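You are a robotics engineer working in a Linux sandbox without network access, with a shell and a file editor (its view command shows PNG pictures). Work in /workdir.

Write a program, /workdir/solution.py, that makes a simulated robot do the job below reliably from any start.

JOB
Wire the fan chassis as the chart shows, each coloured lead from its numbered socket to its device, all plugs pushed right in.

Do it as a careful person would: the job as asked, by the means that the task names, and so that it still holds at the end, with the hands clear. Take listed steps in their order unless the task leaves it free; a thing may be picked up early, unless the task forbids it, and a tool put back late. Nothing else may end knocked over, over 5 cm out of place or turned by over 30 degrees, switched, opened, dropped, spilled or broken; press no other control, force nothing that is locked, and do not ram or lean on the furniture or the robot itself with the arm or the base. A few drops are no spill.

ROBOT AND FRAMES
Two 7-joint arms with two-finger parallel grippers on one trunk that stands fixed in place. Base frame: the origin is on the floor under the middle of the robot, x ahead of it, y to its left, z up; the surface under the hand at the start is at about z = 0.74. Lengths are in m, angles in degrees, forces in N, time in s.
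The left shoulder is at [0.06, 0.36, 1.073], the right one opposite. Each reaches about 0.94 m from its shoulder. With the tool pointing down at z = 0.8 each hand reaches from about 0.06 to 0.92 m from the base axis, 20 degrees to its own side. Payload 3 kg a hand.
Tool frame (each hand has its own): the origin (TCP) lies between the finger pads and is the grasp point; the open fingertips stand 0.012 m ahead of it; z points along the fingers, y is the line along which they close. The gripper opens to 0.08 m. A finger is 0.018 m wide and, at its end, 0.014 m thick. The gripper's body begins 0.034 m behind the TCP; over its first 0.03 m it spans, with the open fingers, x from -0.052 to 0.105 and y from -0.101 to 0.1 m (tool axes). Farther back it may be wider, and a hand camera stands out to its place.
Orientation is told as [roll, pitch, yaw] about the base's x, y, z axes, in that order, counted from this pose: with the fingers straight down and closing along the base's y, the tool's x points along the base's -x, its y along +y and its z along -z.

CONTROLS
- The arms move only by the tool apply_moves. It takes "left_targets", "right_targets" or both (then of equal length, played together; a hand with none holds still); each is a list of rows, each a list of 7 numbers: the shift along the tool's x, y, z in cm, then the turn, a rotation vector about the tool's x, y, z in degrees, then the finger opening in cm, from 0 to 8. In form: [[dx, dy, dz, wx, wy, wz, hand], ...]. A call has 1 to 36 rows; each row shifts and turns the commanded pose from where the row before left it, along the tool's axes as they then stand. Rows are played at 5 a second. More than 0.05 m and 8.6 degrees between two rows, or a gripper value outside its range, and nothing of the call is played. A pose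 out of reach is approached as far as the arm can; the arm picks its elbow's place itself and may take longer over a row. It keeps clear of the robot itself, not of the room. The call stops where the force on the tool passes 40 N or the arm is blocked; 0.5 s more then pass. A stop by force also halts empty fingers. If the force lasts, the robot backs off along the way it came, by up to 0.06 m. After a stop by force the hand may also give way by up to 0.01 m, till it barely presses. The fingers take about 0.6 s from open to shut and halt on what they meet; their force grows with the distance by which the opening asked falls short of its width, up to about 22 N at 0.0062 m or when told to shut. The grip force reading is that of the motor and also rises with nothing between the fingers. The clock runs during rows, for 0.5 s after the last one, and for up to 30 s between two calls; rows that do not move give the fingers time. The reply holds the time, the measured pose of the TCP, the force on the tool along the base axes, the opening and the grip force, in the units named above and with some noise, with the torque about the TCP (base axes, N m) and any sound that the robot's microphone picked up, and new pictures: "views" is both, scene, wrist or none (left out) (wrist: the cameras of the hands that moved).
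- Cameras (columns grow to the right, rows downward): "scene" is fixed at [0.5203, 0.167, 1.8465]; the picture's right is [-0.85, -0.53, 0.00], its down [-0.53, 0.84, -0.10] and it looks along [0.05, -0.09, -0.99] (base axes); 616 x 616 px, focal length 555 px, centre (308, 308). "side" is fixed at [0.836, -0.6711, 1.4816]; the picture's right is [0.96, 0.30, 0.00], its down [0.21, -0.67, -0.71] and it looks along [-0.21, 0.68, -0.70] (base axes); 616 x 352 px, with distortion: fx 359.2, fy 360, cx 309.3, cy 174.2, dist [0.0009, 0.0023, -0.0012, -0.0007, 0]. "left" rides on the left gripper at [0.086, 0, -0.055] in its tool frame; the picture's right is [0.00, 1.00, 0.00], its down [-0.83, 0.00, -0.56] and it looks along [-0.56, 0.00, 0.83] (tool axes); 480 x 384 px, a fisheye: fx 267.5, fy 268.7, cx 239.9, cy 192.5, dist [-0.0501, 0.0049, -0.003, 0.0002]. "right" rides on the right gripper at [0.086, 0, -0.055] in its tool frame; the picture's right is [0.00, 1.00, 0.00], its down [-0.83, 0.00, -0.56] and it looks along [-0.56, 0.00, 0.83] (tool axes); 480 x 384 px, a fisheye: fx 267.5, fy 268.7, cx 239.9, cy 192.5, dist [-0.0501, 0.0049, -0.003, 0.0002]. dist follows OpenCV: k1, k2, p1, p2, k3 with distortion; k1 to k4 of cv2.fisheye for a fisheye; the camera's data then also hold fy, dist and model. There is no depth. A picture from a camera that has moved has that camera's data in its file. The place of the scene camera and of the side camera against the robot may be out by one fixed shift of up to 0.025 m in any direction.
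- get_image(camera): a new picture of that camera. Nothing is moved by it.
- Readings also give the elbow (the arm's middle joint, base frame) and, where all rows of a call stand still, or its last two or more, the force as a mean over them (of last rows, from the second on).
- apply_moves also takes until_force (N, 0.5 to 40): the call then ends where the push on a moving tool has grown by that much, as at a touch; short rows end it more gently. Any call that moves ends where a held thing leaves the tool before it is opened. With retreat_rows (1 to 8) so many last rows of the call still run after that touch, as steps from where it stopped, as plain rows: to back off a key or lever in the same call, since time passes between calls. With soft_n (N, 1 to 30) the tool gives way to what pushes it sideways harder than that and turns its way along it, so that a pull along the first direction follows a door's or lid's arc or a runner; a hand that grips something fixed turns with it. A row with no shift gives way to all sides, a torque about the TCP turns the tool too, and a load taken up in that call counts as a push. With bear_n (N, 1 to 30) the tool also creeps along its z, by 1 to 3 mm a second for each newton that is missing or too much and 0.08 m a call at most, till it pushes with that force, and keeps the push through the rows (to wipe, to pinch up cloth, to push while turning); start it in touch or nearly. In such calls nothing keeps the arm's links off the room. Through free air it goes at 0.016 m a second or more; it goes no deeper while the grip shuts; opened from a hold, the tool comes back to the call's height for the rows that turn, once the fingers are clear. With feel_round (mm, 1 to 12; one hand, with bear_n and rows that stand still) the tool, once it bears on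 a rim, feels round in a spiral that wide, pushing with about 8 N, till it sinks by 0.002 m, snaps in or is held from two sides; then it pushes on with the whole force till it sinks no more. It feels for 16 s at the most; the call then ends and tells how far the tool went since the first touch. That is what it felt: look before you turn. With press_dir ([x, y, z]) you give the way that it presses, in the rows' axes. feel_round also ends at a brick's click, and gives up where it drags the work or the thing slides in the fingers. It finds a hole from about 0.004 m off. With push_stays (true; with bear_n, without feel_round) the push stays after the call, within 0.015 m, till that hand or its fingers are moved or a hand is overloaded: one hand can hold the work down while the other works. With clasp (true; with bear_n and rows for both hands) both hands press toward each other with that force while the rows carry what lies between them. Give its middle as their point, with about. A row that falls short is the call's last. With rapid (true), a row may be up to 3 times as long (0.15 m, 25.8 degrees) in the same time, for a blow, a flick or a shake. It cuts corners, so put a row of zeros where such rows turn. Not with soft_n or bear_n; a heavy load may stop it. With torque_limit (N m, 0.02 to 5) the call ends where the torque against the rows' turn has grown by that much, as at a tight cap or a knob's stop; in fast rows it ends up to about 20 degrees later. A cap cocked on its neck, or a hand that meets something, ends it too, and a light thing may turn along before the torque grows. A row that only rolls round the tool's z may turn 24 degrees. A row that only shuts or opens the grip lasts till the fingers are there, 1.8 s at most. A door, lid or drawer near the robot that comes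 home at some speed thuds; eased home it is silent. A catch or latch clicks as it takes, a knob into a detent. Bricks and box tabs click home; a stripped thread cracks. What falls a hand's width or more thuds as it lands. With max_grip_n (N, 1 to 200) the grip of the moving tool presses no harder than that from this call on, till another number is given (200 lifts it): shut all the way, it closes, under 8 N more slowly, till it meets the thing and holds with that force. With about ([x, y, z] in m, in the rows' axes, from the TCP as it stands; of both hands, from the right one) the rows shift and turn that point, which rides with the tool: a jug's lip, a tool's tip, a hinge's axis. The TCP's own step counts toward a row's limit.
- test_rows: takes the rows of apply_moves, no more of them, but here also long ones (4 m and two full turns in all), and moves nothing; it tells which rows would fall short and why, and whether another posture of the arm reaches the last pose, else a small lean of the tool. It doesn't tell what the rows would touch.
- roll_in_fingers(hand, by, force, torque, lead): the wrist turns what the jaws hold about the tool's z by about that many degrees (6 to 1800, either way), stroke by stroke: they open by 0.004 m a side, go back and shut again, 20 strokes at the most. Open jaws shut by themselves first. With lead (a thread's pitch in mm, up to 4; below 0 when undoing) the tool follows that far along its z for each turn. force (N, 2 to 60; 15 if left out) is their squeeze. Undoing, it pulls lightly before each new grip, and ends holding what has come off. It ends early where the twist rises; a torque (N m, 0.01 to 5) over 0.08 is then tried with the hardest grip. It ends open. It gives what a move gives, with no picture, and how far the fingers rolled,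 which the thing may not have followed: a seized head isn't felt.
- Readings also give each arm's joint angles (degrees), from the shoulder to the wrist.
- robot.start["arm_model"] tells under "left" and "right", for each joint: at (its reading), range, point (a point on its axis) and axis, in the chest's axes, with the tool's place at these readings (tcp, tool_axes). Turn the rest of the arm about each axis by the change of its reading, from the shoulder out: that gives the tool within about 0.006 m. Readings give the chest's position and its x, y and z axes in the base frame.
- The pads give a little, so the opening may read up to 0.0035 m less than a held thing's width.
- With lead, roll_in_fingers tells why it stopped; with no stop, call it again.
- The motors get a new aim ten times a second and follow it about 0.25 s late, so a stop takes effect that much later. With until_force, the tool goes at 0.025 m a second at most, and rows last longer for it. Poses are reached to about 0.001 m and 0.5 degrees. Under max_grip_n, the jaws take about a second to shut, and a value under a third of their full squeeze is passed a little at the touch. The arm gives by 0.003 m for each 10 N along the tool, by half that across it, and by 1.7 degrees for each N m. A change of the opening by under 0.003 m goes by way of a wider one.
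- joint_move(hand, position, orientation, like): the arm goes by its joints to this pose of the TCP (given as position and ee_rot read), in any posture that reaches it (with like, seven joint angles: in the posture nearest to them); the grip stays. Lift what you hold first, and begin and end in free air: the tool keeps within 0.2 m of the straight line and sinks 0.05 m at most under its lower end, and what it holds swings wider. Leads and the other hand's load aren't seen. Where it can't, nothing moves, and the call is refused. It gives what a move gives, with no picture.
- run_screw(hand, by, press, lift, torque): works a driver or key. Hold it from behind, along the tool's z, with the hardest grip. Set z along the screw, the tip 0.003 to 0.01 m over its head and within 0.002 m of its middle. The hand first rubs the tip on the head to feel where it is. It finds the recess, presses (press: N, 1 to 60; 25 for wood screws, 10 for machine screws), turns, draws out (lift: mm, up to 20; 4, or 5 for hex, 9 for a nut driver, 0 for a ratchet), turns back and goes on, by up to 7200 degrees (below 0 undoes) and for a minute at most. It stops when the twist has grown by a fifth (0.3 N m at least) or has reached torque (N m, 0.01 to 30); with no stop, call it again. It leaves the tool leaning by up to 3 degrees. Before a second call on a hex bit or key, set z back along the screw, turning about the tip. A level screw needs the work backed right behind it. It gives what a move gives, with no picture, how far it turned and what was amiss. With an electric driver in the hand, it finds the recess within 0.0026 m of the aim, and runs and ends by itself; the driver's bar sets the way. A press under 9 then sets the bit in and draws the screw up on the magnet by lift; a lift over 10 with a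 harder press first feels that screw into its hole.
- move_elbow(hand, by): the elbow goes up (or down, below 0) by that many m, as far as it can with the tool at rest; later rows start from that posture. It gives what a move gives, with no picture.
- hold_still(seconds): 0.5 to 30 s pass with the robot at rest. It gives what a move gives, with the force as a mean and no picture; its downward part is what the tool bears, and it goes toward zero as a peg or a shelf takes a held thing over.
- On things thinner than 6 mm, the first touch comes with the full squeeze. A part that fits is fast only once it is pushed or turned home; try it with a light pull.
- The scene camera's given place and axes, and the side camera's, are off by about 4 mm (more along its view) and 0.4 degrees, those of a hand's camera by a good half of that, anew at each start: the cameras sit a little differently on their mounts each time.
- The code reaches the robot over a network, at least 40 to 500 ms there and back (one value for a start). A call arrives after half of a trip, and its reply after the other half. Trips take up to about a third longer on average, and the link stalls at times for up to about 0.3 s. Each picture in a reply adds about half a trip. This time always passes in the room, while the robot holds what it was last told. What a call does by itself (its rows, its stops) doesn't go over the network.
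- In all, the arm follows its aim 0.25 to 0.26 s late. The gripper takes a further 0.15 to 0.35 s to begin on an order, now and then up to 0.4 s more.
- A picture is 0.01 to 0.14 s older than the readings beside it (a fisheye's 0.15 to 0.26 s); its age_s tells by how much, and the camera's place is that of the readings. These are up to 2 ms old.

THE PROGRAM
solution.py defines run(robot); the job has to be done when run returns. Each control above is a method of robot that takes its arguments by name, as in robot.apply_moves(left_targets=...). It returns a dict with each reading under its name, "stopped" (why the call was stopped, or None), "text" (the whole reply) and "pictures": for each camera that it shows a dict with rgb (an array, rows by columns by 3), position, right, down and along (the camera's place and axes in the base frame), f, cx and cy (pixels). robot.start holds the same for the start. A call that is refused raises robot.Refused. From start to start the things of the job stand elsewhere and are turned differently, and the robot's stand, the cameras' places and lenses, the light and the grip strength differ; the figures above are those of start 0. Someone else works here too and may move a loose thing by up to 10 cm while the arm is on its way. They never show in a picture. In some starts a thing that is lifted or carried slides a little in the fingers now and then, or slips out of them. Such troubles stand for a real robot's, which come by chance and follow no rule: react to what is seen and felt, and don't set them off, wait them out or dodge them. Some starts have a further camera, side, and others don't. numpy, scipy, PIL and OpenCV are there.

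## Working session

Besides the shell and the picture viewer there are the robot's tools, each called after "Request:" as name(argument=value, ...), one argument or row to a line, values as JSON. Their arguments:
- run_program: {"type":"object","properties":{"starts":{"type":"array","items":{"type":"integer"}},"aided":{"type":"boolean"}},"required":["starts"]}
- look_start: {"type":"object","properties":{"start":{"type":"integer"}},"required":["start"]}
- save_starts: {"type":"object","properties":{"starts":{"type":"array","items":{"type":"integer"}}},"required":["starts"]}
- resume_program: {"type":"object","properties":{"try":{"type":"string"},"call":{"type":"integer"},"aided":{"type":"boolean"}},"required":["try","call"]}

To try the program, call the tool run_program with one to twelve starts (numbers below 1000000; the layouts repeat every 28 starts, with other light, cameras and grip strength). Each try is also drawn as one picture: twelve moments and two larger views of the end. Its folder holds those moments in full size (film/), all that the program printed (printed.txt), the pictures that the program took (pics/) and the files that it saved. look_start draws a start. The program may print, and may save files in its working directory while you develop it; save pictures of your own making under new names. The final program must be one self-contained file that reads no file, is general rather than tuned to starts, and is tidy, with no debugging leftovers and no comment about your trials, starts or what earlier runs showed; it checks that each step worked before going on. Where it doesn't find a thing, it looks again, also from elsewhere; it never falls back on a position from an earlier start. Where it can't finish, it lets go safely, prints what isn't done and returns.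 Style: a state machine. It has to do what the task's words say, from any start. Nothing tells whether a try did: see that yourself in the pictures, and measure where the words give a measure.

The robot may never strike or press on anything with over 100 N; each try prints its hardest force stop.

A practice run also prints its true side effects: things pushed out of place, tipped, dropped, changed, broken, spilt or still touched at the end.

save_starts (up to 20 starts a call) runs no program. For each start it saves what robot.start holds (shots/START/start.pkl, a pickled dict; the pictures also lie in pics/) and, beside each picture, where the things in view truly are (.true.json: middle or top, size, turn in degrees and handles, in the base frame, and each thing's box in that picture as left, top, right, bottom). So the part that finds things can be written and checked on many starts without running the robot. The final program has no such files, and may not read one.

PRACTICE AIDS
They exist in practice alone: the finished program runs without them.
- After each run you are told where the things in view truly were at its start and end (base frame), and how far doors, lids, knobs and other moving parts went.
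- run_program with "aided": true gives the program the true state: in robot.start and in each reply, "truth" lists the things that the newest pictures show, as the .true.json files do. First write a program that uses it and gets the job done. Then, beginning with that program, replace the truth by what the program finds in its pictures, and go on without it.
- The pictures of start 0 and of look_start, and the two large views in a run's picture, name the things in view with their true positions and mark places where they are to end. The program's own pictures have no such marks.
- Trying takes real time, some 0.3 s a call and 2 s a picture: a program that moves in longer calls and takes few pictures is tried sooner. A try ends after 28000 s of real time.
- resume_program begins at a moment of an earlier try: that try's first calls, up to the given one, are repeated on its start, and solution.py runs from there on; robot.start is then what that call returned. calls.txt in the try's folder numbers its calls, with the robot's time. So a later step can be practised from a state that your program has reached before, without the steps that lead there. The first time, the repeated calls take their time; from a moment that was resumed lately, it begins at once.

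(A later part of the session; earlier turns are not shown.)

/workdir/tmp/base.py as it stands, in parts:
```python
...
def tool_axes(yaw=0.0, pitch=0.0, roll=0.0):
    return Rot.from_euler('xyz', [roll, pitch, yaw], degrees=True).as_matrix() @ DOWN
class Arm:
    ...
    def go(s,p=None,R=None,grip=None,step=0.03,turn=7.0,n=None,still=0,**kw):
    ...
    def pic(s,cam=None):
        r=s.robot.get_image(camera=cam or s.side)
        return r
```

View /workdir/tmp/m.png

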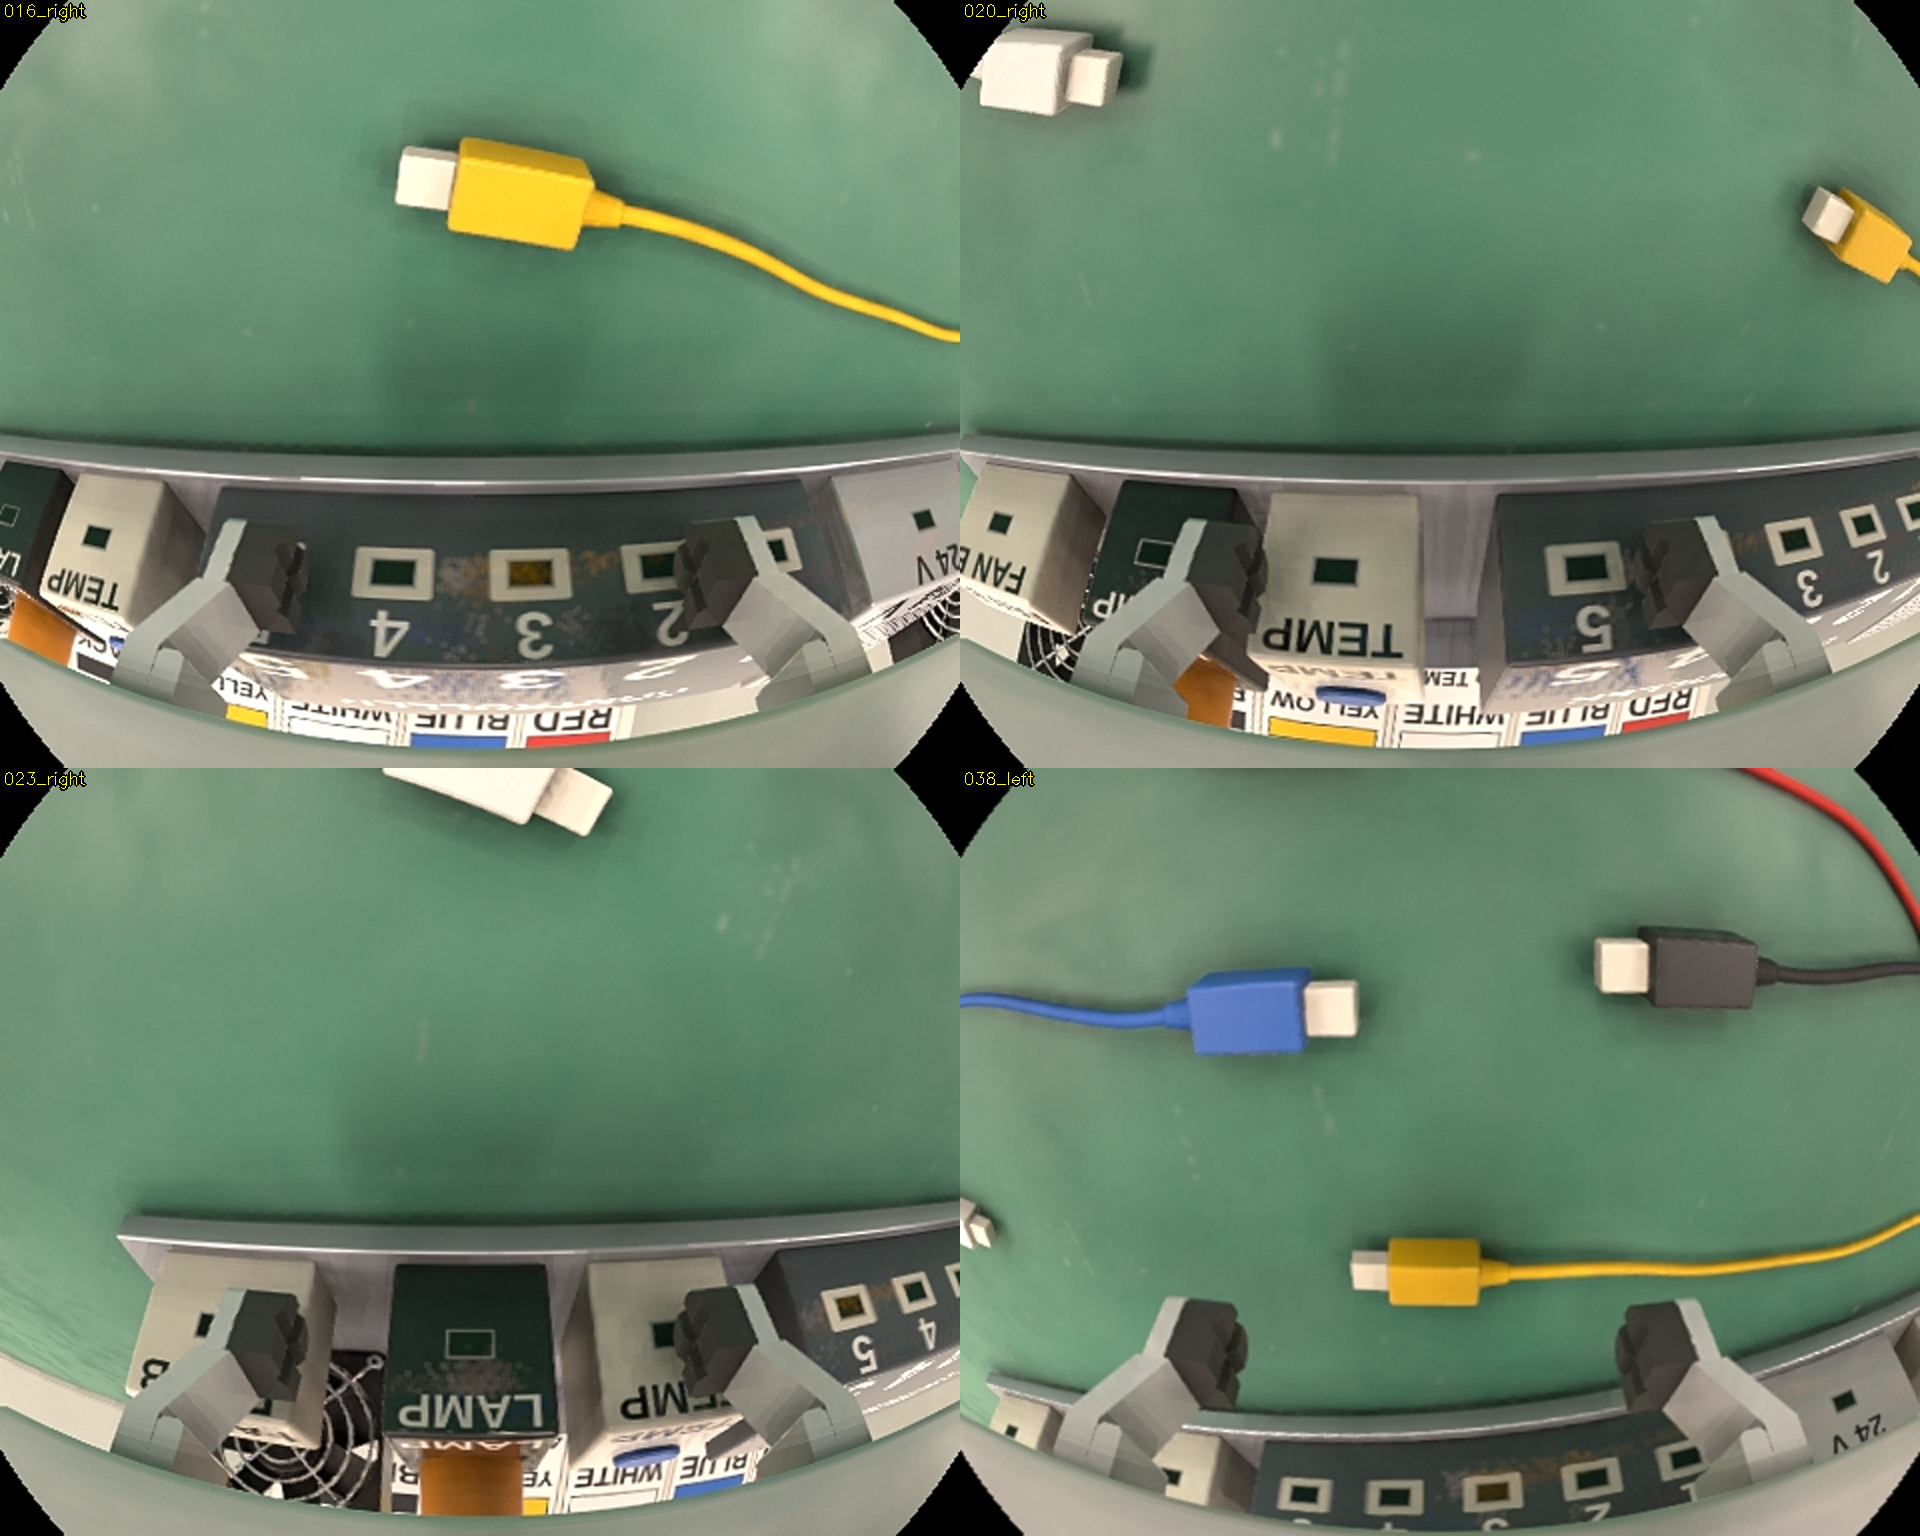

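View /workdir/runs/003_start0/film.png

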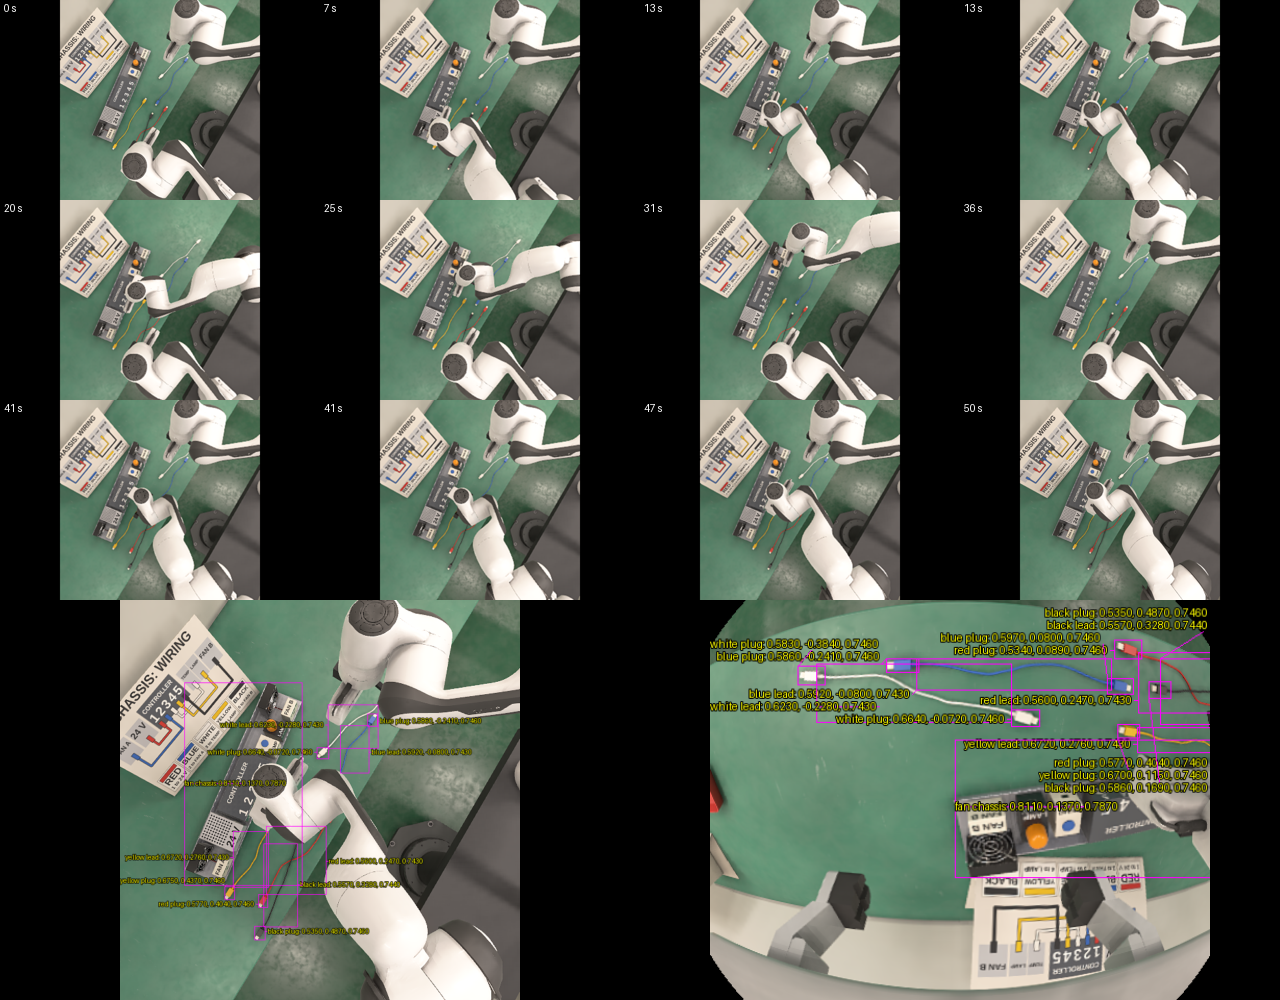

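```bash
cd /workdir; cat > tmp/cam.py <<'E'
import numpy as np, cv2, json
class Cam:
    def __init__(s, d):
        s.rgb=np.asarray(d['rgb']); s.p=np.array(d['position'],float)
        R=np.array([d['right'],d['down'],d['along']],float); U,_,V=np.linalg.svd(R); s.R=U@V
        s.f=np.array([d['f'],d.get('fy',d['f'])]); s.c=np.array([d['cx'],d['cy']]); s.k=np.array(d.get('dist',[0]*5),float); s.fish=d.get('model')=='fisheye'
    def project(s,P):
        Q=(np.asarray(P,float)-s.p)@s.R.T
        if s.fish:
            r=np.maximum(np.hypot(Q[...,0],Q[...,1]),1e-9); t=np.arctan2(r,Q[...,2]); t2=t*t
            td=t*(1+t2*(s.k[0]+t2*(s.k[1]+t2*(s.k[2]+t2*s.k[3]))))
            return Q[...,:2]*(td/r)[...,None]*s.f+s.c
        return Q[...,:2]/Q[...,2:]*s.f+s.c
    def ray(s,uv):
        q=(np.asarray(uv,float)-s.c)/s.f
        if s.fish:
            td=np.maximum(np.hypot(q[...,0],q[...,1]),1e-9); t=td.copy()
            for _ in range(12):
                t2=t*t; t=td/(1+t2*(s.k[0]+t2*(s.k[1]+t2*(s.k[2]+t2*s.k[3]))))
            d=np.concatenate([q*(np.sin(t)/td)[...,None],np.cos(t)[...,None]],-1)
        else:
            d=np.concatenate([q,np.ones(q.shape[:-1]+(1,))],-1); d/=np.linalg.norm(d,axis=-1,keepdims=True)
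        return d@s.R
    def plane(s,uv,z):
        d=s.ray(uv); return s.p+d*((z-s.p[2])/d[...,2:])
    def sample(s,P):
        uv=s.project(P).astype(np.float32); return cv2.remap(s.rgb,uv[...,0],uv[...,1],cv2.INTER_CUBIC)
def loadd(f):
    d=json.load(open(f[:-4]+'.json')); d['rgb']=cv2.imread(f)[...,::-1].copy(); return d
def load(f): return Cam(loadd(f))
def tri(obs):
    A=np.zeros((3,3));b=np.zeros(3)
    for c,uv in obs:
        d=c.ray(uv); M=np.eye(3)-np.outer(d,d); A+=M; b+=M@c.p
    P=np.linalg.solve(A,b); return P,[np.round(c.project(P)-uv,1) for c,uv in obs]
E
cat > tmp/t1.py <<'E'
from cam import *
np.set_printoptions(precision=4,suppress=True)
D='runs/003_start0/pics/'
C={k:load(D+f'{k:03d}_{"left" if k in (3,7,11,33,38) else "right"}.png') for k in (3,7,11,16,20,23,27,33,38)}
yaw=np.radians(10); u=np.array([np.cos(yaw),np.sin(yaw),0]); v=np.array([-u[1],u[0],0]); c=np.array([.811,.137,.74]); M=np.array([u,v,[0,0,1]])
def T(name,*o):
    P,e=tri([(C[k],np.array([x%960,y%768])/2-0.25) for k,x,y in o]); print(name,M@(P-c),e)
T('fanA',(3,436,585),(11,938,1291),(7,1721,567))
T('24',(3,147,554),(7,1387,586),(16,924,520))
T('1',(3,12,523),(7,1134,560),(11,488,1348))
T('2',(7,1053,544),(11,352,1344))
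T('3',(7,991,527),(16,530,573),(20,1796,541))
T('4',(16,393,573),(11,136,1316),(23,916,1293))
T('5',(20,1586,568),(23,848,1308),(11,61,1300))
T('temp',(20,1335,571),(16,97,537))
T('lamp',(20,1156,552),(23,470,1343))
T('fanB',(20,999,524),(23,210,1326))
ims=[]
for k in (3,7,11,16,20,23,27):
    yy,zz=np.meshgrid(np.arange(.32,-.32,-1/3000),np.arange(.07,-.005,-1/3000))
    P=c+(-0.052)*u+yy[...,None]*v+zz[...,None]*np.array([0,0,1.])
    ims.append(C[k].sample(P))
cv2.imwrite('tmp/m.png',np.vstack(ims)[...,::-1])
E
PYTHONPATH=tmp python3 tmp/t1.py
```

```text
Traceback (most recent call last):
  File "/workdir/tmp/t1.py", line 1, in <module>
    from cam import *
  File "/workdir/tmp/cam.py", line 1, in <module>
    import numpy as np, cv2, json
ModuleNotFoundError: No module named 'cv2'
```

View /workdir/tmp/m.png

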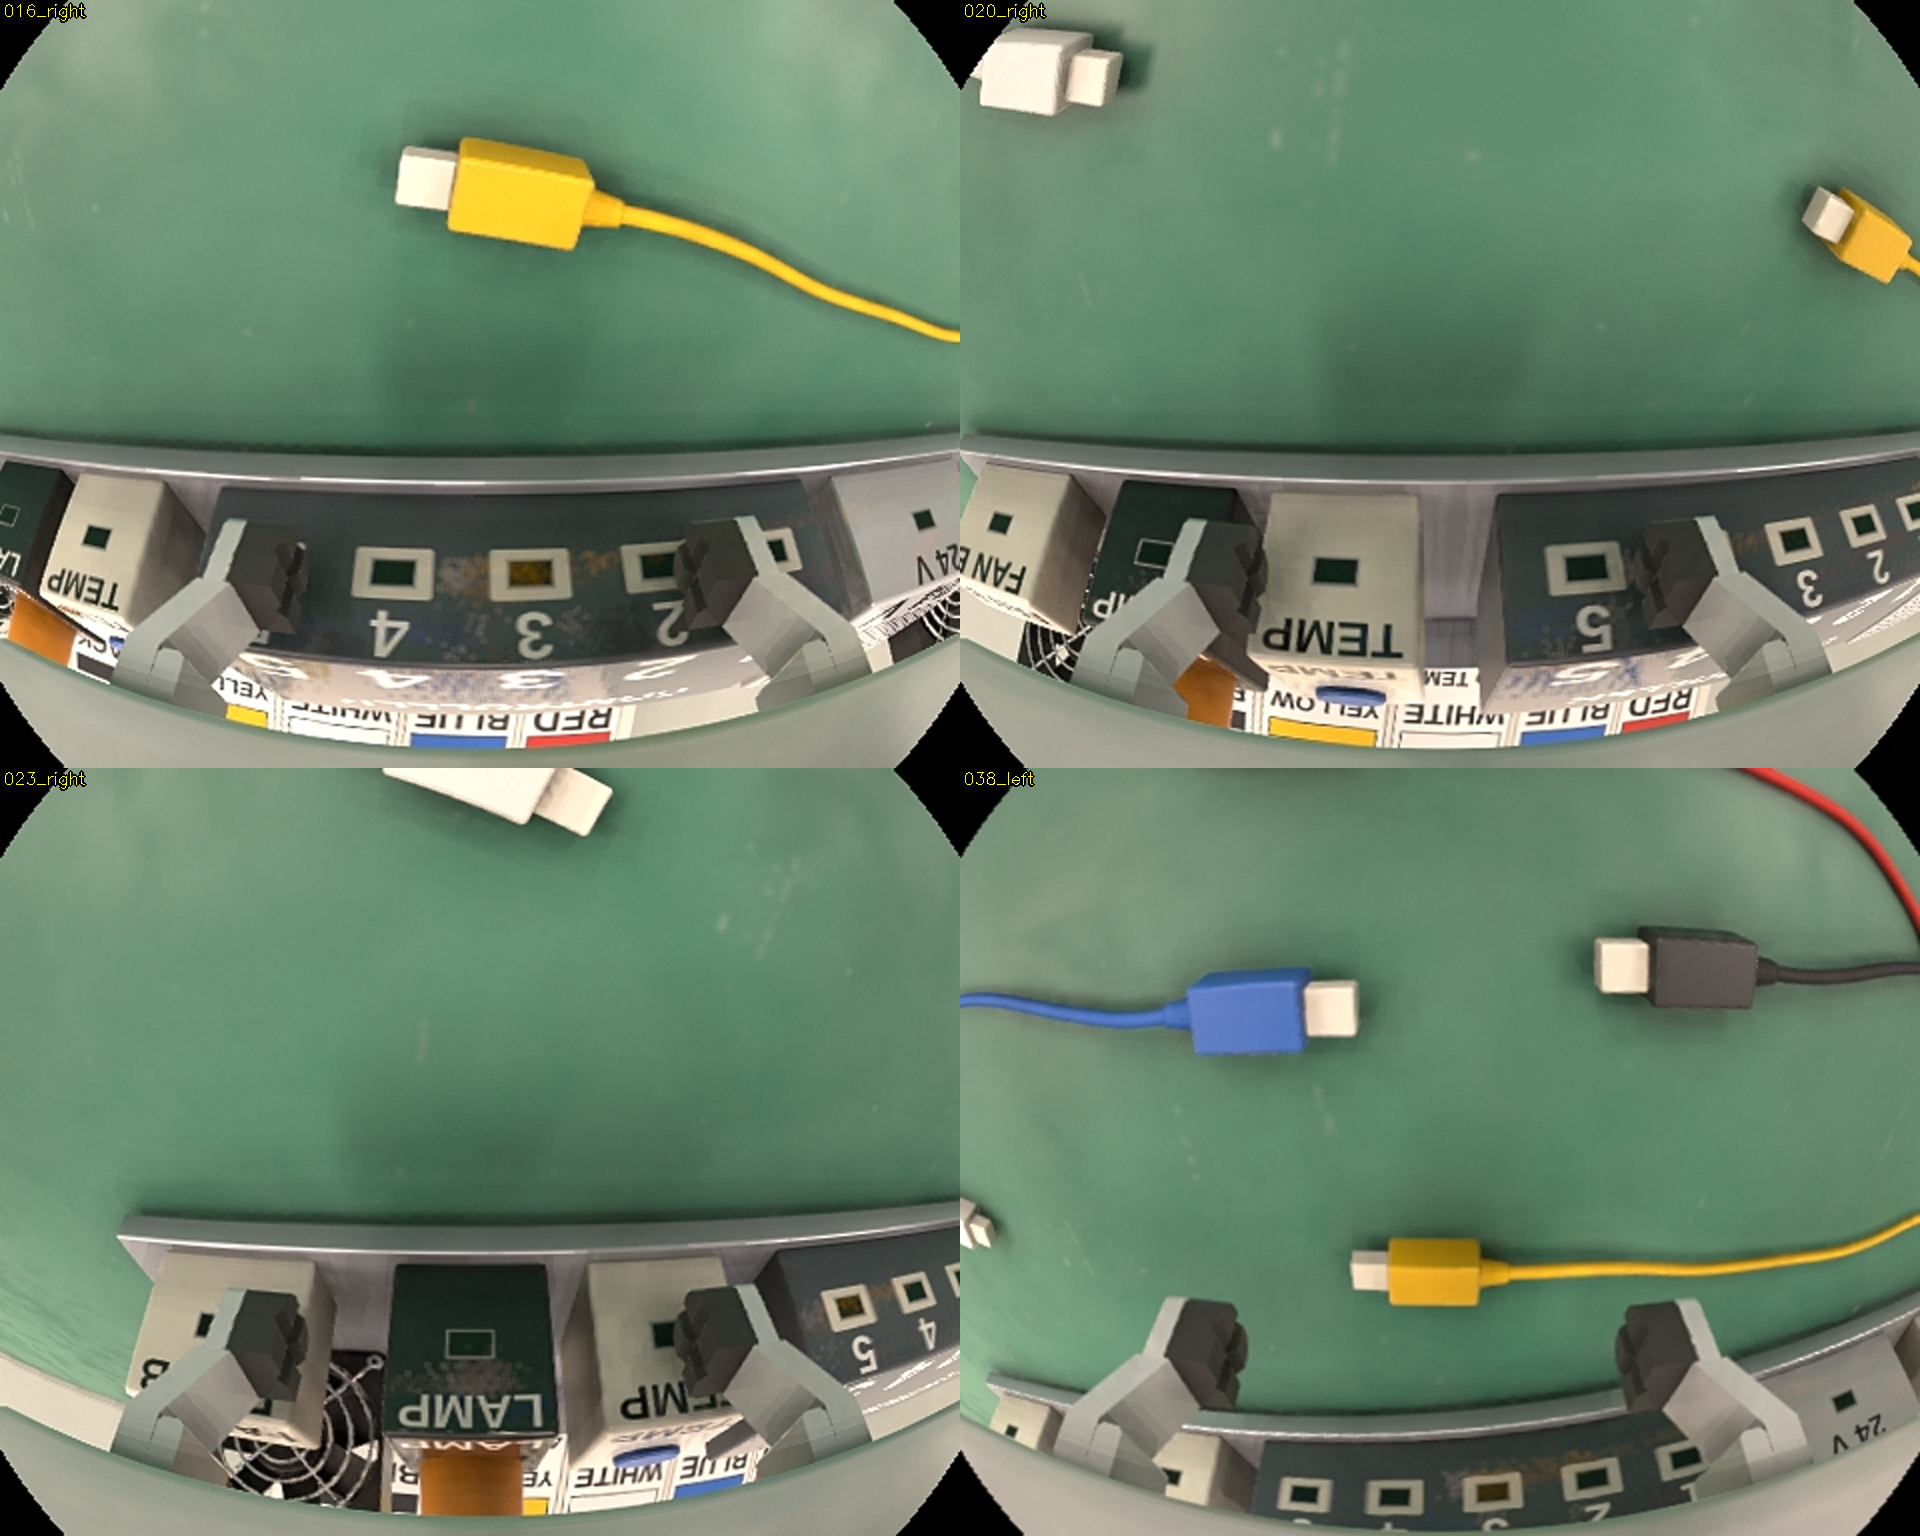

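```bash
cd /workdir; python3 tmp/t1.py && python3 -c "
import cv2
i=cv2.imread('tmp/m.png'); cv2.imwrite('tmp/m.png',cv2.resize(i,None,fx=.7,fy=.7,interpolation=cv2.INTER_AREA))"
```

```text
fanA [-0.0548  0.2486  0.0421] [array([ 1.3, -0.1]), array([ 1.2, -0.3]), array([-2.6,  0.3])]
24 [-0.0574  0.1567  0.0415] [array([-0.7, -2.3]), array([ 1.4, -2.3]), array([-0.1,  3.7])]
1 [-0.0551  0.0796  0.0421] [array([ 0. , -0.8]), array([0.1, 0.7]), array([-0.1,  0.5])]
2 [-0.0549  0.0438  0.0418] [array([-0. ,  0.1]), array([ 0. , -0.1])]
3 [-0.0585  0.0113  0.0404] [array([ 0.7, -2.8]), array([-1.4,  2.6]), array([1. , 1.1])]
4 [-0.0581 -0.0249  0.0405] [array([-3. ,  2.4]), array([ 2.1, -3.4]), array([1. , 1.1])]
5 [-0.0589 -0.0618  0.0408] [array([-2.3,  2.6]), array([1.7, 1.7]), array([ 0.9, -3.6])]
temp [-0.0572 -0.1257  0.0387] [array([ 0., -0.]), array([-0.,  0.])]
lamp [-0.0566 -0.1807  0.0379] [array([-0.,  0.]), array([ 0. , -0.1])]
fanB [-0.0561 -0.2561  0.0385] [array([ 0. , -0.5]), array([-0. ,  0.6])]
```

View /workdir/tmp/m.png

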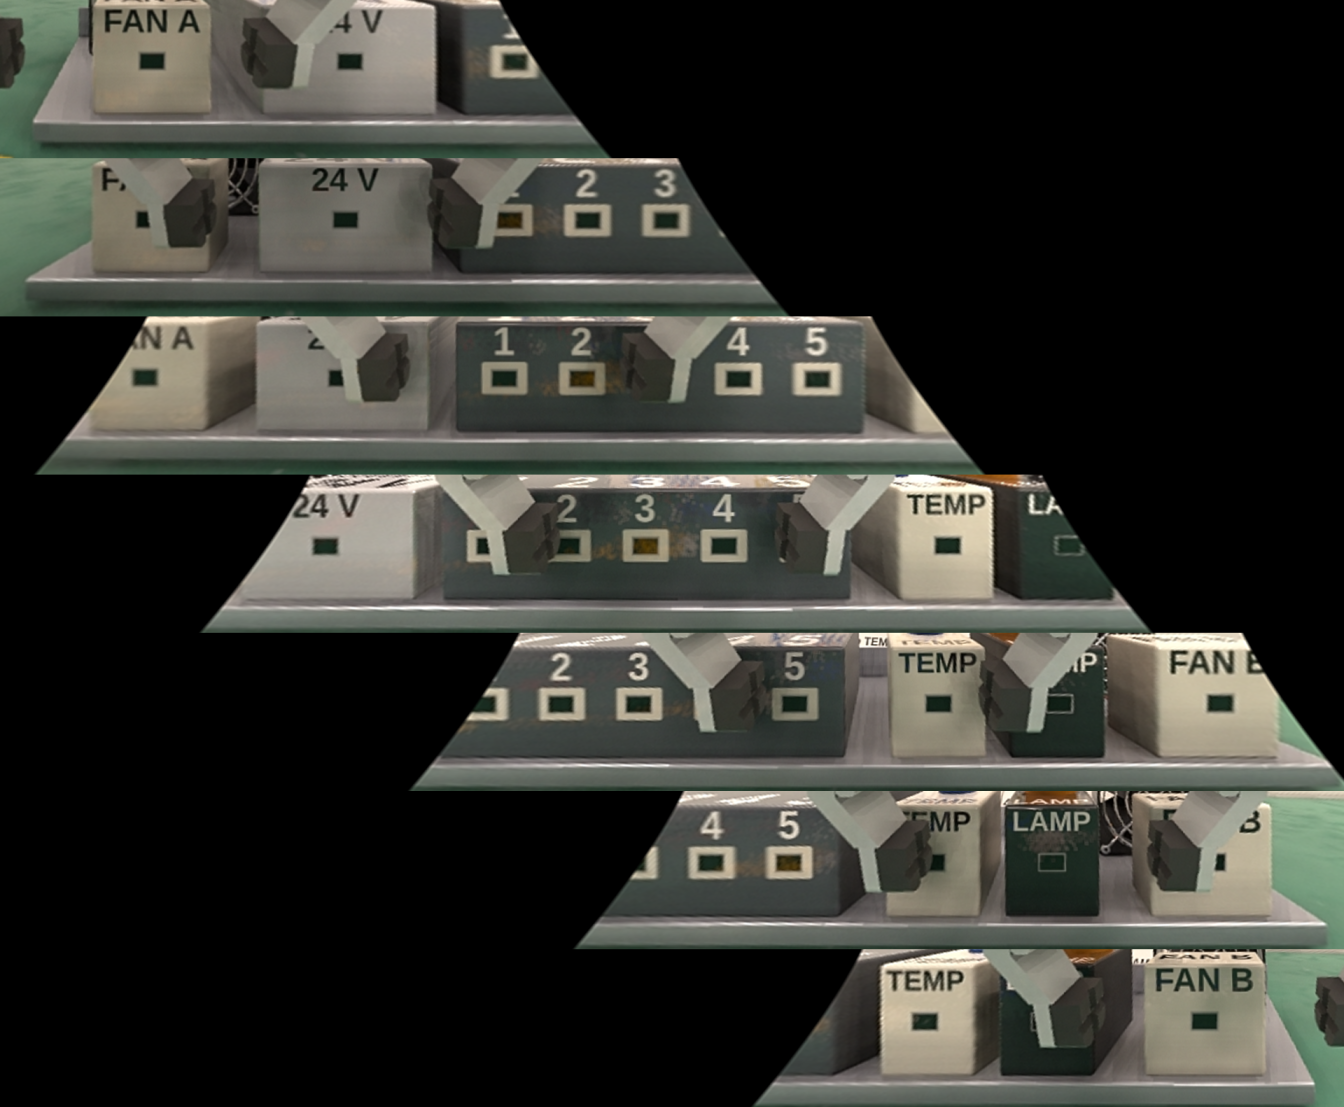

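```bash
cd /workdir; cat > tmp/devwrap.py <<'E'

# ---- development recorder ----
import pickle as _pk, io as _io, sys as _sys, traceback as _tb
class _Rec:
    def __init__(s, robot):
        s._r=robot; s.start=robot.start; s.Refused=robot.Refused; s.log=[]; s._put('start',{},robot.start)
    def _put(s,name,kw,r):
        d={k:v for k,v in r.items() if k!='pictures'}
        d['pictures']={c:{**{k:v for k,v in p.items() if k!='rgb'},'png':cv2.imencode('.png',np.asarray(p['rgb']))[1].tobytes()} for c,p in (r.get('pictures') or {}).items()}
        s.log.append((name,kw,d))
    def __getattr__(s,name):
        f=getattr(s._r,name)
        def g(**kw):
            r=f(**kw); s._put(name,kw,r); return r
        return g
_run=run
def run(robot):
    global print, _REC
    rec=_REC=_Rec(robot); out=[]
    import builtins
    def print(*a,**k):
        out.append('[%d] '%(len(rec.log)-1)+' '.join(str(x) for x in a))
    np.set_printoptions(precision=4,suppress=True,linewidth=200)
    try:
        _run(rec)
    except Exception:
        out.append(_tb.format_exc()); builtins.print('CRASH')
    finally:
        open('log.txt','w').write('\n'.join(out)+'\n')
        for _,_,d in rec.log:
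            for p in d['pictures'].values(): p.pop('png')
        _pk.dump(rec.log,open('rec.pkl','wb'))
        builtins.print('\n'.join(out[-2:])[-400:])
E
sed -i "s/,'png':cv2.imencode('.png',np.asarray(p\['rgb'\]))\[1\].tobytes()}/,'png':0}/" tmp/devwrap.py
cat > tmp/e2.py <<'E'
def run(robot):
    L=Arm(robot,'left'); A=Arm(robot,'right')
    yaw=10; c=np.array([.811,.137,.74]); 
    u=np.array([np.cos(np.radians(yaw)),np.sin(np.radians(yaw)),0]); v=np.array([-u[1],u[0],0]); Z=np.array([0,0,1.])
    L.go([0.45,0.5,1.05])
    for y,x,z,yw,pt,rl in [(0.0,-0.16,0.10,0,-25,0),(0.0,-0.13,0.09,40,-15,0),(0.0,-0.13,0.09,-40,-15,0),(0.0,-0.06,0.15,0,5,0),(0,-0.13,0.10,0,-20,25),(0,-0.13,0.10,0,-20,-25),(0.15,-0.15,0.08,15,-30,0),(-0.15,-0.13,0.07,0,-30,0),(-0.2,-0.10,0.07,10,-20,0),(0,-0.10,0.06,0,-30,0)]:
        A.go(c+x*u+y*v+z*Z,tool_axes(yaw+yw,pt,rl),still=2); A.pic(); print(A.p-A.cp)
    pl=np.array([0.670,0.115,0.746]); ay=179+90-360
    a=np.array([np.cos(np.radians(ay)),np.sin(np.radians(ay)),0])
    R=tool_axes(ay,-12)
    A.go(pl+[0,0,0.1],tool_axes(0,-12)); A.go(pl+[0,0,0.1],R); A.go(pl+[0,0,0.05],R,still=1); A.pic()
    A.go(pl+[0,0,0.03],R,grip=3.0,still=2); A.pic()
    r=A.go(pl+[0,0,0.0]-0.002*a,R,until_force=3,step=0.003); print(r['text']); 
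    A.go(A.p+[0,0,0.001],R,still=1); A.pic()
    r=A.go(grip=0,still=1); print(r['text']); A.pic()
    A.go(A.cp+[0,0,0.04],still=1); r=A.pic(); r=A.pic('scene')
    r=A.go(c-0.12*u-0.183*v+0.048*Z,tool_axes(yaw,-12),step=0.015,still=1); print(r['text']); A.pic(); r=A.pic('scene'); r=A.pic('side')
    print([t for t in r['truth'] if 'yellow' in t['name']])
    r=A.go(c-0.095*u-0.183*v+0.048*Z,tool_axes(yaw,-12),step=0.015,still=1); A.pic()
E
cat tmp/base.py tmp/e2.py tmp/devwrap.py > solution.py
```

```text
(no output)
```

Request:
run_program(
  starts=[0],
  aided=true,
)

```text
start 0: the program ran to its end; ended at 61 s after 41 calls; force stops 0; side effects: none; picture: runs/004_start0/film.png
truly, at the start (base frame, m): red lead middle [0.56, 0.247, 0.743]; red plug middle [0.577, 0.404, 0.746], turned 2.0 degrees; red plug middle [0.534, 0.089, 0.746], turned 175.0 degrees; blue lead middle [0.592, -0.08, 0.743]; blue plug middle [0.597, 0.08, 0.746], turned -2.0 degrees; blue plug middle [0.586, -0.241, 0.746], turned 178.0 degrees; white lead middle [0.623, -0.228, 0.743]; white plug middle [0.664, -0.072, 0.746], turned -14.0 degrees; white plug middle [0.583, -0.384, 0.746], turned 165.0 degrees; yellow lead middle [0.672, 0.276, 0.743]; yellow plug middle [0.675, 0.437, 0.746], turned -1.0 degrees; yellow plug middle [0.67, 0.115, 0.746], turned 179.0 degrees; black lead middle [0.557, 0.328, 0.744]; black plug middle [0.535, 0.487, 0.746], turned 0.0 degrees; black plug middle [0.586, 0.169, 0.746], turned -175.0 degrees; fan chassis middle [0.811, 0.137, 0.787], turned -80.0 degrees
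truly, at the end (base frame, m): red lead middle [0.56, 0.247, 0.743]; red plug middle [0.577, 0.404, 0.746], turned 2.0 degrees; red plug middle [0.534, 0.089, 0.746], turned 175.0 degrees; blue lead middle [0.592, -0.08, 0.743]; blue plug middle [0.597, 0.08, 0.746], turned -2.0 degrees; blue plug middle [0.586, -0.241, 0.746], turned 178.0 degrees; white lead middle [0.623, -0.228, 0.743]; white plug middle [0.664, -0.072, 0.746], turned -14.0 degrees; white plug middle [0.583, -0.384, 0.746], turned 165.0 degrees; yellow lead middle [0.672, 0.276, 0.743]; yellow plug middle [0.675, 0.437, 0.746], turned -1.0 degrees; yellow plug middle [0.67, 0.115, 0.746], turned 179.0 degrees; black lead middle [0.557, 0.328, 0.744]; black plug middle [0.535, 0.487, 0.746], turned 0.0 degrees; black plug middle [0.586, 0.169, 0.746], turned -175.0 degrees; fan chassis middle [0.811, 0.137, 0.787], turned -80.0 degrees
ers': [[0.67, 0.135, 0.746], [0.674, 0.417, 0.746], [0.674, 0.417, 0.746], [0.67, 0.135, 0.746]], 'top_z': 0.746}, {'name': 'yellow plug', 'centre': [0.675, 0.437, 0.746], 'size': [0.015, 0.012, 0.042], 'yaw': -1.0, 'tilt': 90, 'foot_top_z': [0.74, 0.752]}, {'name': 'yellow plug', 'centre': [0.67, 0.115, 0.746], 'size': [0.015, 0.012, 0.042], 'yaw': 179.0, 'tilt': 90, 'foot_top_z': [0.74, 0.752]}]
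```

```bash
cd /workdir; d=$(ls -d runs/* | tail -1); ls $d $d/pics | grep -v json | tr '\n' ' '; grep -v "^left\|chest\|elbow" $d/log.txt
```

```text
runs/004_start0: calls.txt film film.png log.txt pics printed.txt rec.pkl solution.py  runs/004_start0/pics: 000_left.png 000_right.png 000_scene.png 000_side.png 004_right.png 006_right.png 009_right.png 011_right.png 014_right.png 016_right.png 019_right.png 021_right.png 024_right.png 026_right.png 032_right.png 034_right.png 038_right.png 040_right.png 043_right.png 044_scene.png 046_right.png 047_scene.png 048_side.png 050_right.png [3] [ 0.0001  0.0001 -0.0001]
[5] [-0.0002  0.0001 -0.0008]
[7] [-0.0004 -0.      0.    ]
[9] [-0.0342 -0.006  -0.0288]
[11] [-0.0263  0.0144 -0.0406]
[13] [-0.0252  0.0133 -0.0407]
[15] [ 0.0243 -0.0295 -0.0385]
[17] [-0.127  -0.0265  0.0083]
[19] [-0.1518 -0.038   0.0196]
[21] [-0.0513 -0.0521 -0.0084]
[28] clock: 47.2
right_position: [0.6199, 0.0801, 0.7713]
right_ee_rot: [7.3, -21.4, -100.7]
right_wrist_force: [0.0, -0.5, 0.1]
right_ft_torque: [0.01, -0.02, 0.02]
right_grip_width: 0.0293
right_grasp_force: 0.0
right_joint angles: [81.5, 99.9, -88.8, 63.0, 76.0, 88.5, 118.7]
right hand out of reach, approached as far as the arm can: row 9 (row 9: joint 2, 7 at its end (1 is at the shoulder); short by 0.004 m and 1.0 degrees)
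right joints allow a turn about the tool's z of: [0.0, -330.0]
[31] clock: 50.9
right_position: [0.5638, 0.053, 0.7978]
right_ee_rot: [7.2, -21.3, -100.8]
right_wrist_force: [-0.2, -0.6, -0.6]
right_mean force: [-0.24, -0.22, -0.09]
right_ft_torque: [0.03, -0.05, 0.03]
right_grip_width: 0.0003
right_grasp_force: 17.3
right_joint angles: [95.5, 88.7, -78.7, 85.8, 65.1, 80.3, 113.7]
right joints allow a turn about the tool's z of: [0.0, -360.0]
[36] clock: 57.9
right_position: [0.6453, -0.0976, 0.8496]
right_ee_rot: [-11.0, -16.5, 5.2]
right_wrist_force: [-0.1, 1.6, -0.1]
right_ft_torque: [-0.02, -0.01, -0.01]
right_grip_width: 0.0003
right_grasp_force: 17.5
right_joint angles: [89.5, 66.8, -68.4, 110.1, 65.3, 44.4, -10.9]
right joints allow a turn about the tool's z of: [130.0, -270.0]
[39] [{'name': 'yellow lead', 'centre': [0.672, 0.276, 0.743], 'corners': [[0.67, 0.135, 0.746], [0.674, 0.417, 0.746], [0.674, 0.417, 0.746], [0.67, 0.135, 0.746]], 'top_z': 0.746}, {'name': 'yellow plug', 'centre': [0.675, 0.437, 0.746], 'size': [0.015, 0.012, 0.042], 'yaw': -1.0, 'tilt': 90, 'foot_top_z': [0.74, 0.752]}, {'name': 'yellow plug', 'centre': [0.67, 0.115, 0.746], 'size': [0.015, 0.012, 0.042], 'yaw': 179.0, 'tilt': 90, 'foot_top_z': [0.74, 0.752]}]
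```

```bash
cd /workdir; cat > tmp/recio.py <<'E'
import pickle, glob, json, numpy as np, cv2, os
def rec(d, images=True):
    log=pickle.load(open(d+'/rec.pkl','rb'))
    files={}
    for f in sorted(glob.glob(d+'/pics/*.png'),key=lambda f:int(os.path.basename(f).split('_')[0])):
        files.setdefault(os.path.basename(f)[:-4].split('_')[1],[]).append(f)
    for name,kw,r in log:
        for c,p in r['pictures'].items():
            if files.get(c):
                p['file']=files[c].pop(0)
                if images: p['rgb']=cv2.imread(p['file'])[...,::-1].copy()
    return log
E
cat > tmp/t2.py <<'E'
from cam import *; from recio import *; from base import *
from scipy.optimize import least_squares
np.set_printoptions(precision=4,suppress=True,linewidth=200)
log=rec('runs/004_start0')
views=[(Cam(r['pictures']['right']),np.array(r['right_position']),tool_axes(*r['right_ee_rot'][::-1])) if 'right_position' in r else (Cam(r['pictures']['right']),np.array(log[i-1][2]['right_position']),tool_axes(*log[i-1][2]['right_ee_rot'][::-1])) for i,(n,k,r) in enumerate(log) if n=='get_image' and 'right' in r['pictures']]
print([list(r.keys()) for n,k,r in log if n=='get_image'][0]); print(list(log[28][2].keys())); print(log[8][2]['text'][-420:])
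for c,p,R in views[:4]: print(R.T@(c.p-p),(c.R@R).ravel())
views=views[:10]+views[-2:]
V=np.array([.249,.154,.081,.045,.009,-.027,-.063,-.128,-.183,-.258])
def frame(x):
    y=x[3]; return np.array([[np.cos(y),np.sin(y),0],[-np.sin(y),np.cos(y),0],[0,0,1]]),x[:3]
def cor(c,x):
    import copy; d=copy.copy(c); d.p=c.p+c.R.T@x[4:7]; d.R=Rot.from_rotvec(x[7:10]).as_matrix()@c.R; return d
x=np.zeros(20); x[3]=np.radians(10); x[:3]=np.array([.811,.137,.74+.0385])-0.0565*frame(x)[0][0]; x[10:]=V
S=10000
g=np.arange(-160,161)/S; h=np.arange(-120,121)/S
def tpl(k):
    yy,zz=np.meshgrid(np.arange(-85,86)/S,np.arange(-62,63)/S)
    return cv2.GaussianBlur(1-((abs(yy)<.006)&(abs(zz)<.004)).astype(np.float32),(0,0),4)
for it in range(2):
    obs=[];tiles=[]
    for i,(c,p,R) in enumerate(views):
        M,o=frame(x); cc=cor(c,x)
        for k in range(10):
            yy,zz=np.meshgrid(g,h); P=o+(x[10+k]+yy)[...,None]*M[1]+zz[...,None]*M[2]
            im=cc.sample(P); gr=im.astype(np.float32).mean(2)
            if k==8:
                yy,zz=np.meshgrid(np.arange(-85,86)/S,np.arange(-62,63)/S); t=cv2.GaussianBlur((((abs(yy)<.0066)&(abs(zz)<.0046))&~((abs(yy)<.006)&(abs(zz)<.004))).astype(np.float32),(0,0),4)
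            else: t=tpl(k)
            m=cv2.matchTemplate(gr,t,cv2.TM_CCOEFF_NORMED); _,s,_,l=cv2.minMaxLoc(m)
            if s>(0.93 if k!=8 else 0.7):
                Q=P[l[1]+62,l[0]+85]; obs.append((i,k,cc.project(Q),s))
    def res(x):
        M,o=frame(x)
        return np.concatenate([cor(views[i][0],x).project(o+x[10+k]*M[1])-uv for i,k,uv,s in obs]+[[(x[14]-0.009)*1e5]])
    sol=least_squares(res,x,loss='soft_l1',f_scale=0.2,x_scale=1e-3); x=sol.x
    print(len(obs),np.std(sol.fun),x[:3],np.degrees(x[3]),x[4:7],np.degrees(x[7:10]),x[10:]-x[14])
    print(np.sqrt(np.diag(np.linalg.inv(sol.jac.T@sol.jac)))*0.15*1000)
np.save('tmp/cal0.npy',x)
M,o=frame(x)
ims=[]
for i in (0,8,9):
    yy,zz=np.meshgrid(np.arange(.1,-.3,-1/4000),np.arange(.035,-.045,-1/4000))
    ims.append(cor(views[i][0],x).sample(o+yy[...,None]*M[1]+zz[...,None]*M[2]))
cv2.imwrite('tmp/m.png',np.vstack(ims)[...,::-1])
E
python3 tmp/t2.py
```

```text
['stopped', 'text', 'taken', 'truth', 'pictures']
['stopped', 'text', 'clock', 'left_position', 'left_ee_rot', 'left_wrist_force', 'left_ft_torque', 'left_grip_width', 'left_grasp_force', 'left_joint angles', 'left_elbow', 'right_position', 'right_ee_rot', 'right_wrist_force', 'right_ft_torque', 'right_grip_width', 'right_grasp_force', 'right_joint angles', 'right_elbow', 'right hand out of reach, approached as far as the arm can', "right joints allow a turn about the tool's z of", 'chest position', 'chest axes', 'truth', 'pictures']
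t_grasp_force: 0.2
right_joint angles: [36.0, 74.3, 3.9, 30.0, -8.8, 73.8, 48.7]
right_elbow: [0.3231, -0.1648, 1.0801]
right hand out of reach, approached as far as the arm can: row 4 (row 4: the arm is stretched; short by 0.006 m and 3.0 degrees)
right joints allow a turn about the tool's z of: [70.0, -260.0]
chest position: [0.0001, 0.0, 1.073]
chest axes: [[1.0, -0.0001, 0.0], [0.0001, 1.0, 0.0], [0.0, 0.0, 1.0]]
[ 0.0863 -0.     -0.0537] [ 0.0003  1.      0.0004 -0.8273  0.0005 -0.5618 -0.5618 -0.0002  0.8273]
[ 0.0859  0.     -0.0536] [ 0.0006  1.      0.0007 -0.8271  0.0009 -0.5621 -0.5621 -0.0003  0.8271]
[ 0.086   0.     -0.0532] [ 0.001   1.     -0.0008 -0.827   0.0004 -0.5622 -0.5622  0.0012  0.827 ]
[ 0.0855  0.0001 -0.0531] [-0.0013  1.      0.0014 -0.8268 -0.0003 -0.5625 -0.5625 -0.0019  0.8268]
72 0.18155810724639912 [0.7557 0.1285 0.779 ] 9.685416701269068 [-0.0023  0.0007 -0.0001] [ 0.0639 -0.1768 -0.1293] [ 0.2399  0.1478  0.0719  0.036   0.     -0.0359 -0.072  -0.138  -0.1931 -0.2662]
[0.0529 0.0994 0.1158 0.5112 0.1151 0.1505 0.0906 0.5394 0.4004 0.2327 0.1829 0.1528 0.0803 0.0737 0.0015 0.0717 0.075  0.1013 0.1175 0.1708]
72 0.18306583479688374 [0.7556 0.1285 0.779 ] 9.688371448817982 [-0.0024  0.0006 -0.0001] [ 0.0797 -0.1849 -0.1313] [ 0.2398  0.1477  0.0719  0.0359  0.     -0.036  -0.072  -0.138  -0.1931 -0.2662]
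[0.0532 0.1009 0.1172 0.4995 0.1148 0.1513 0.0915 0.5396 0.3915 0.2329 0.1819 0.16   0.0844 0.0755 0.0015 0.0708 0.076  0.1025 0.1199 0.1653]
```

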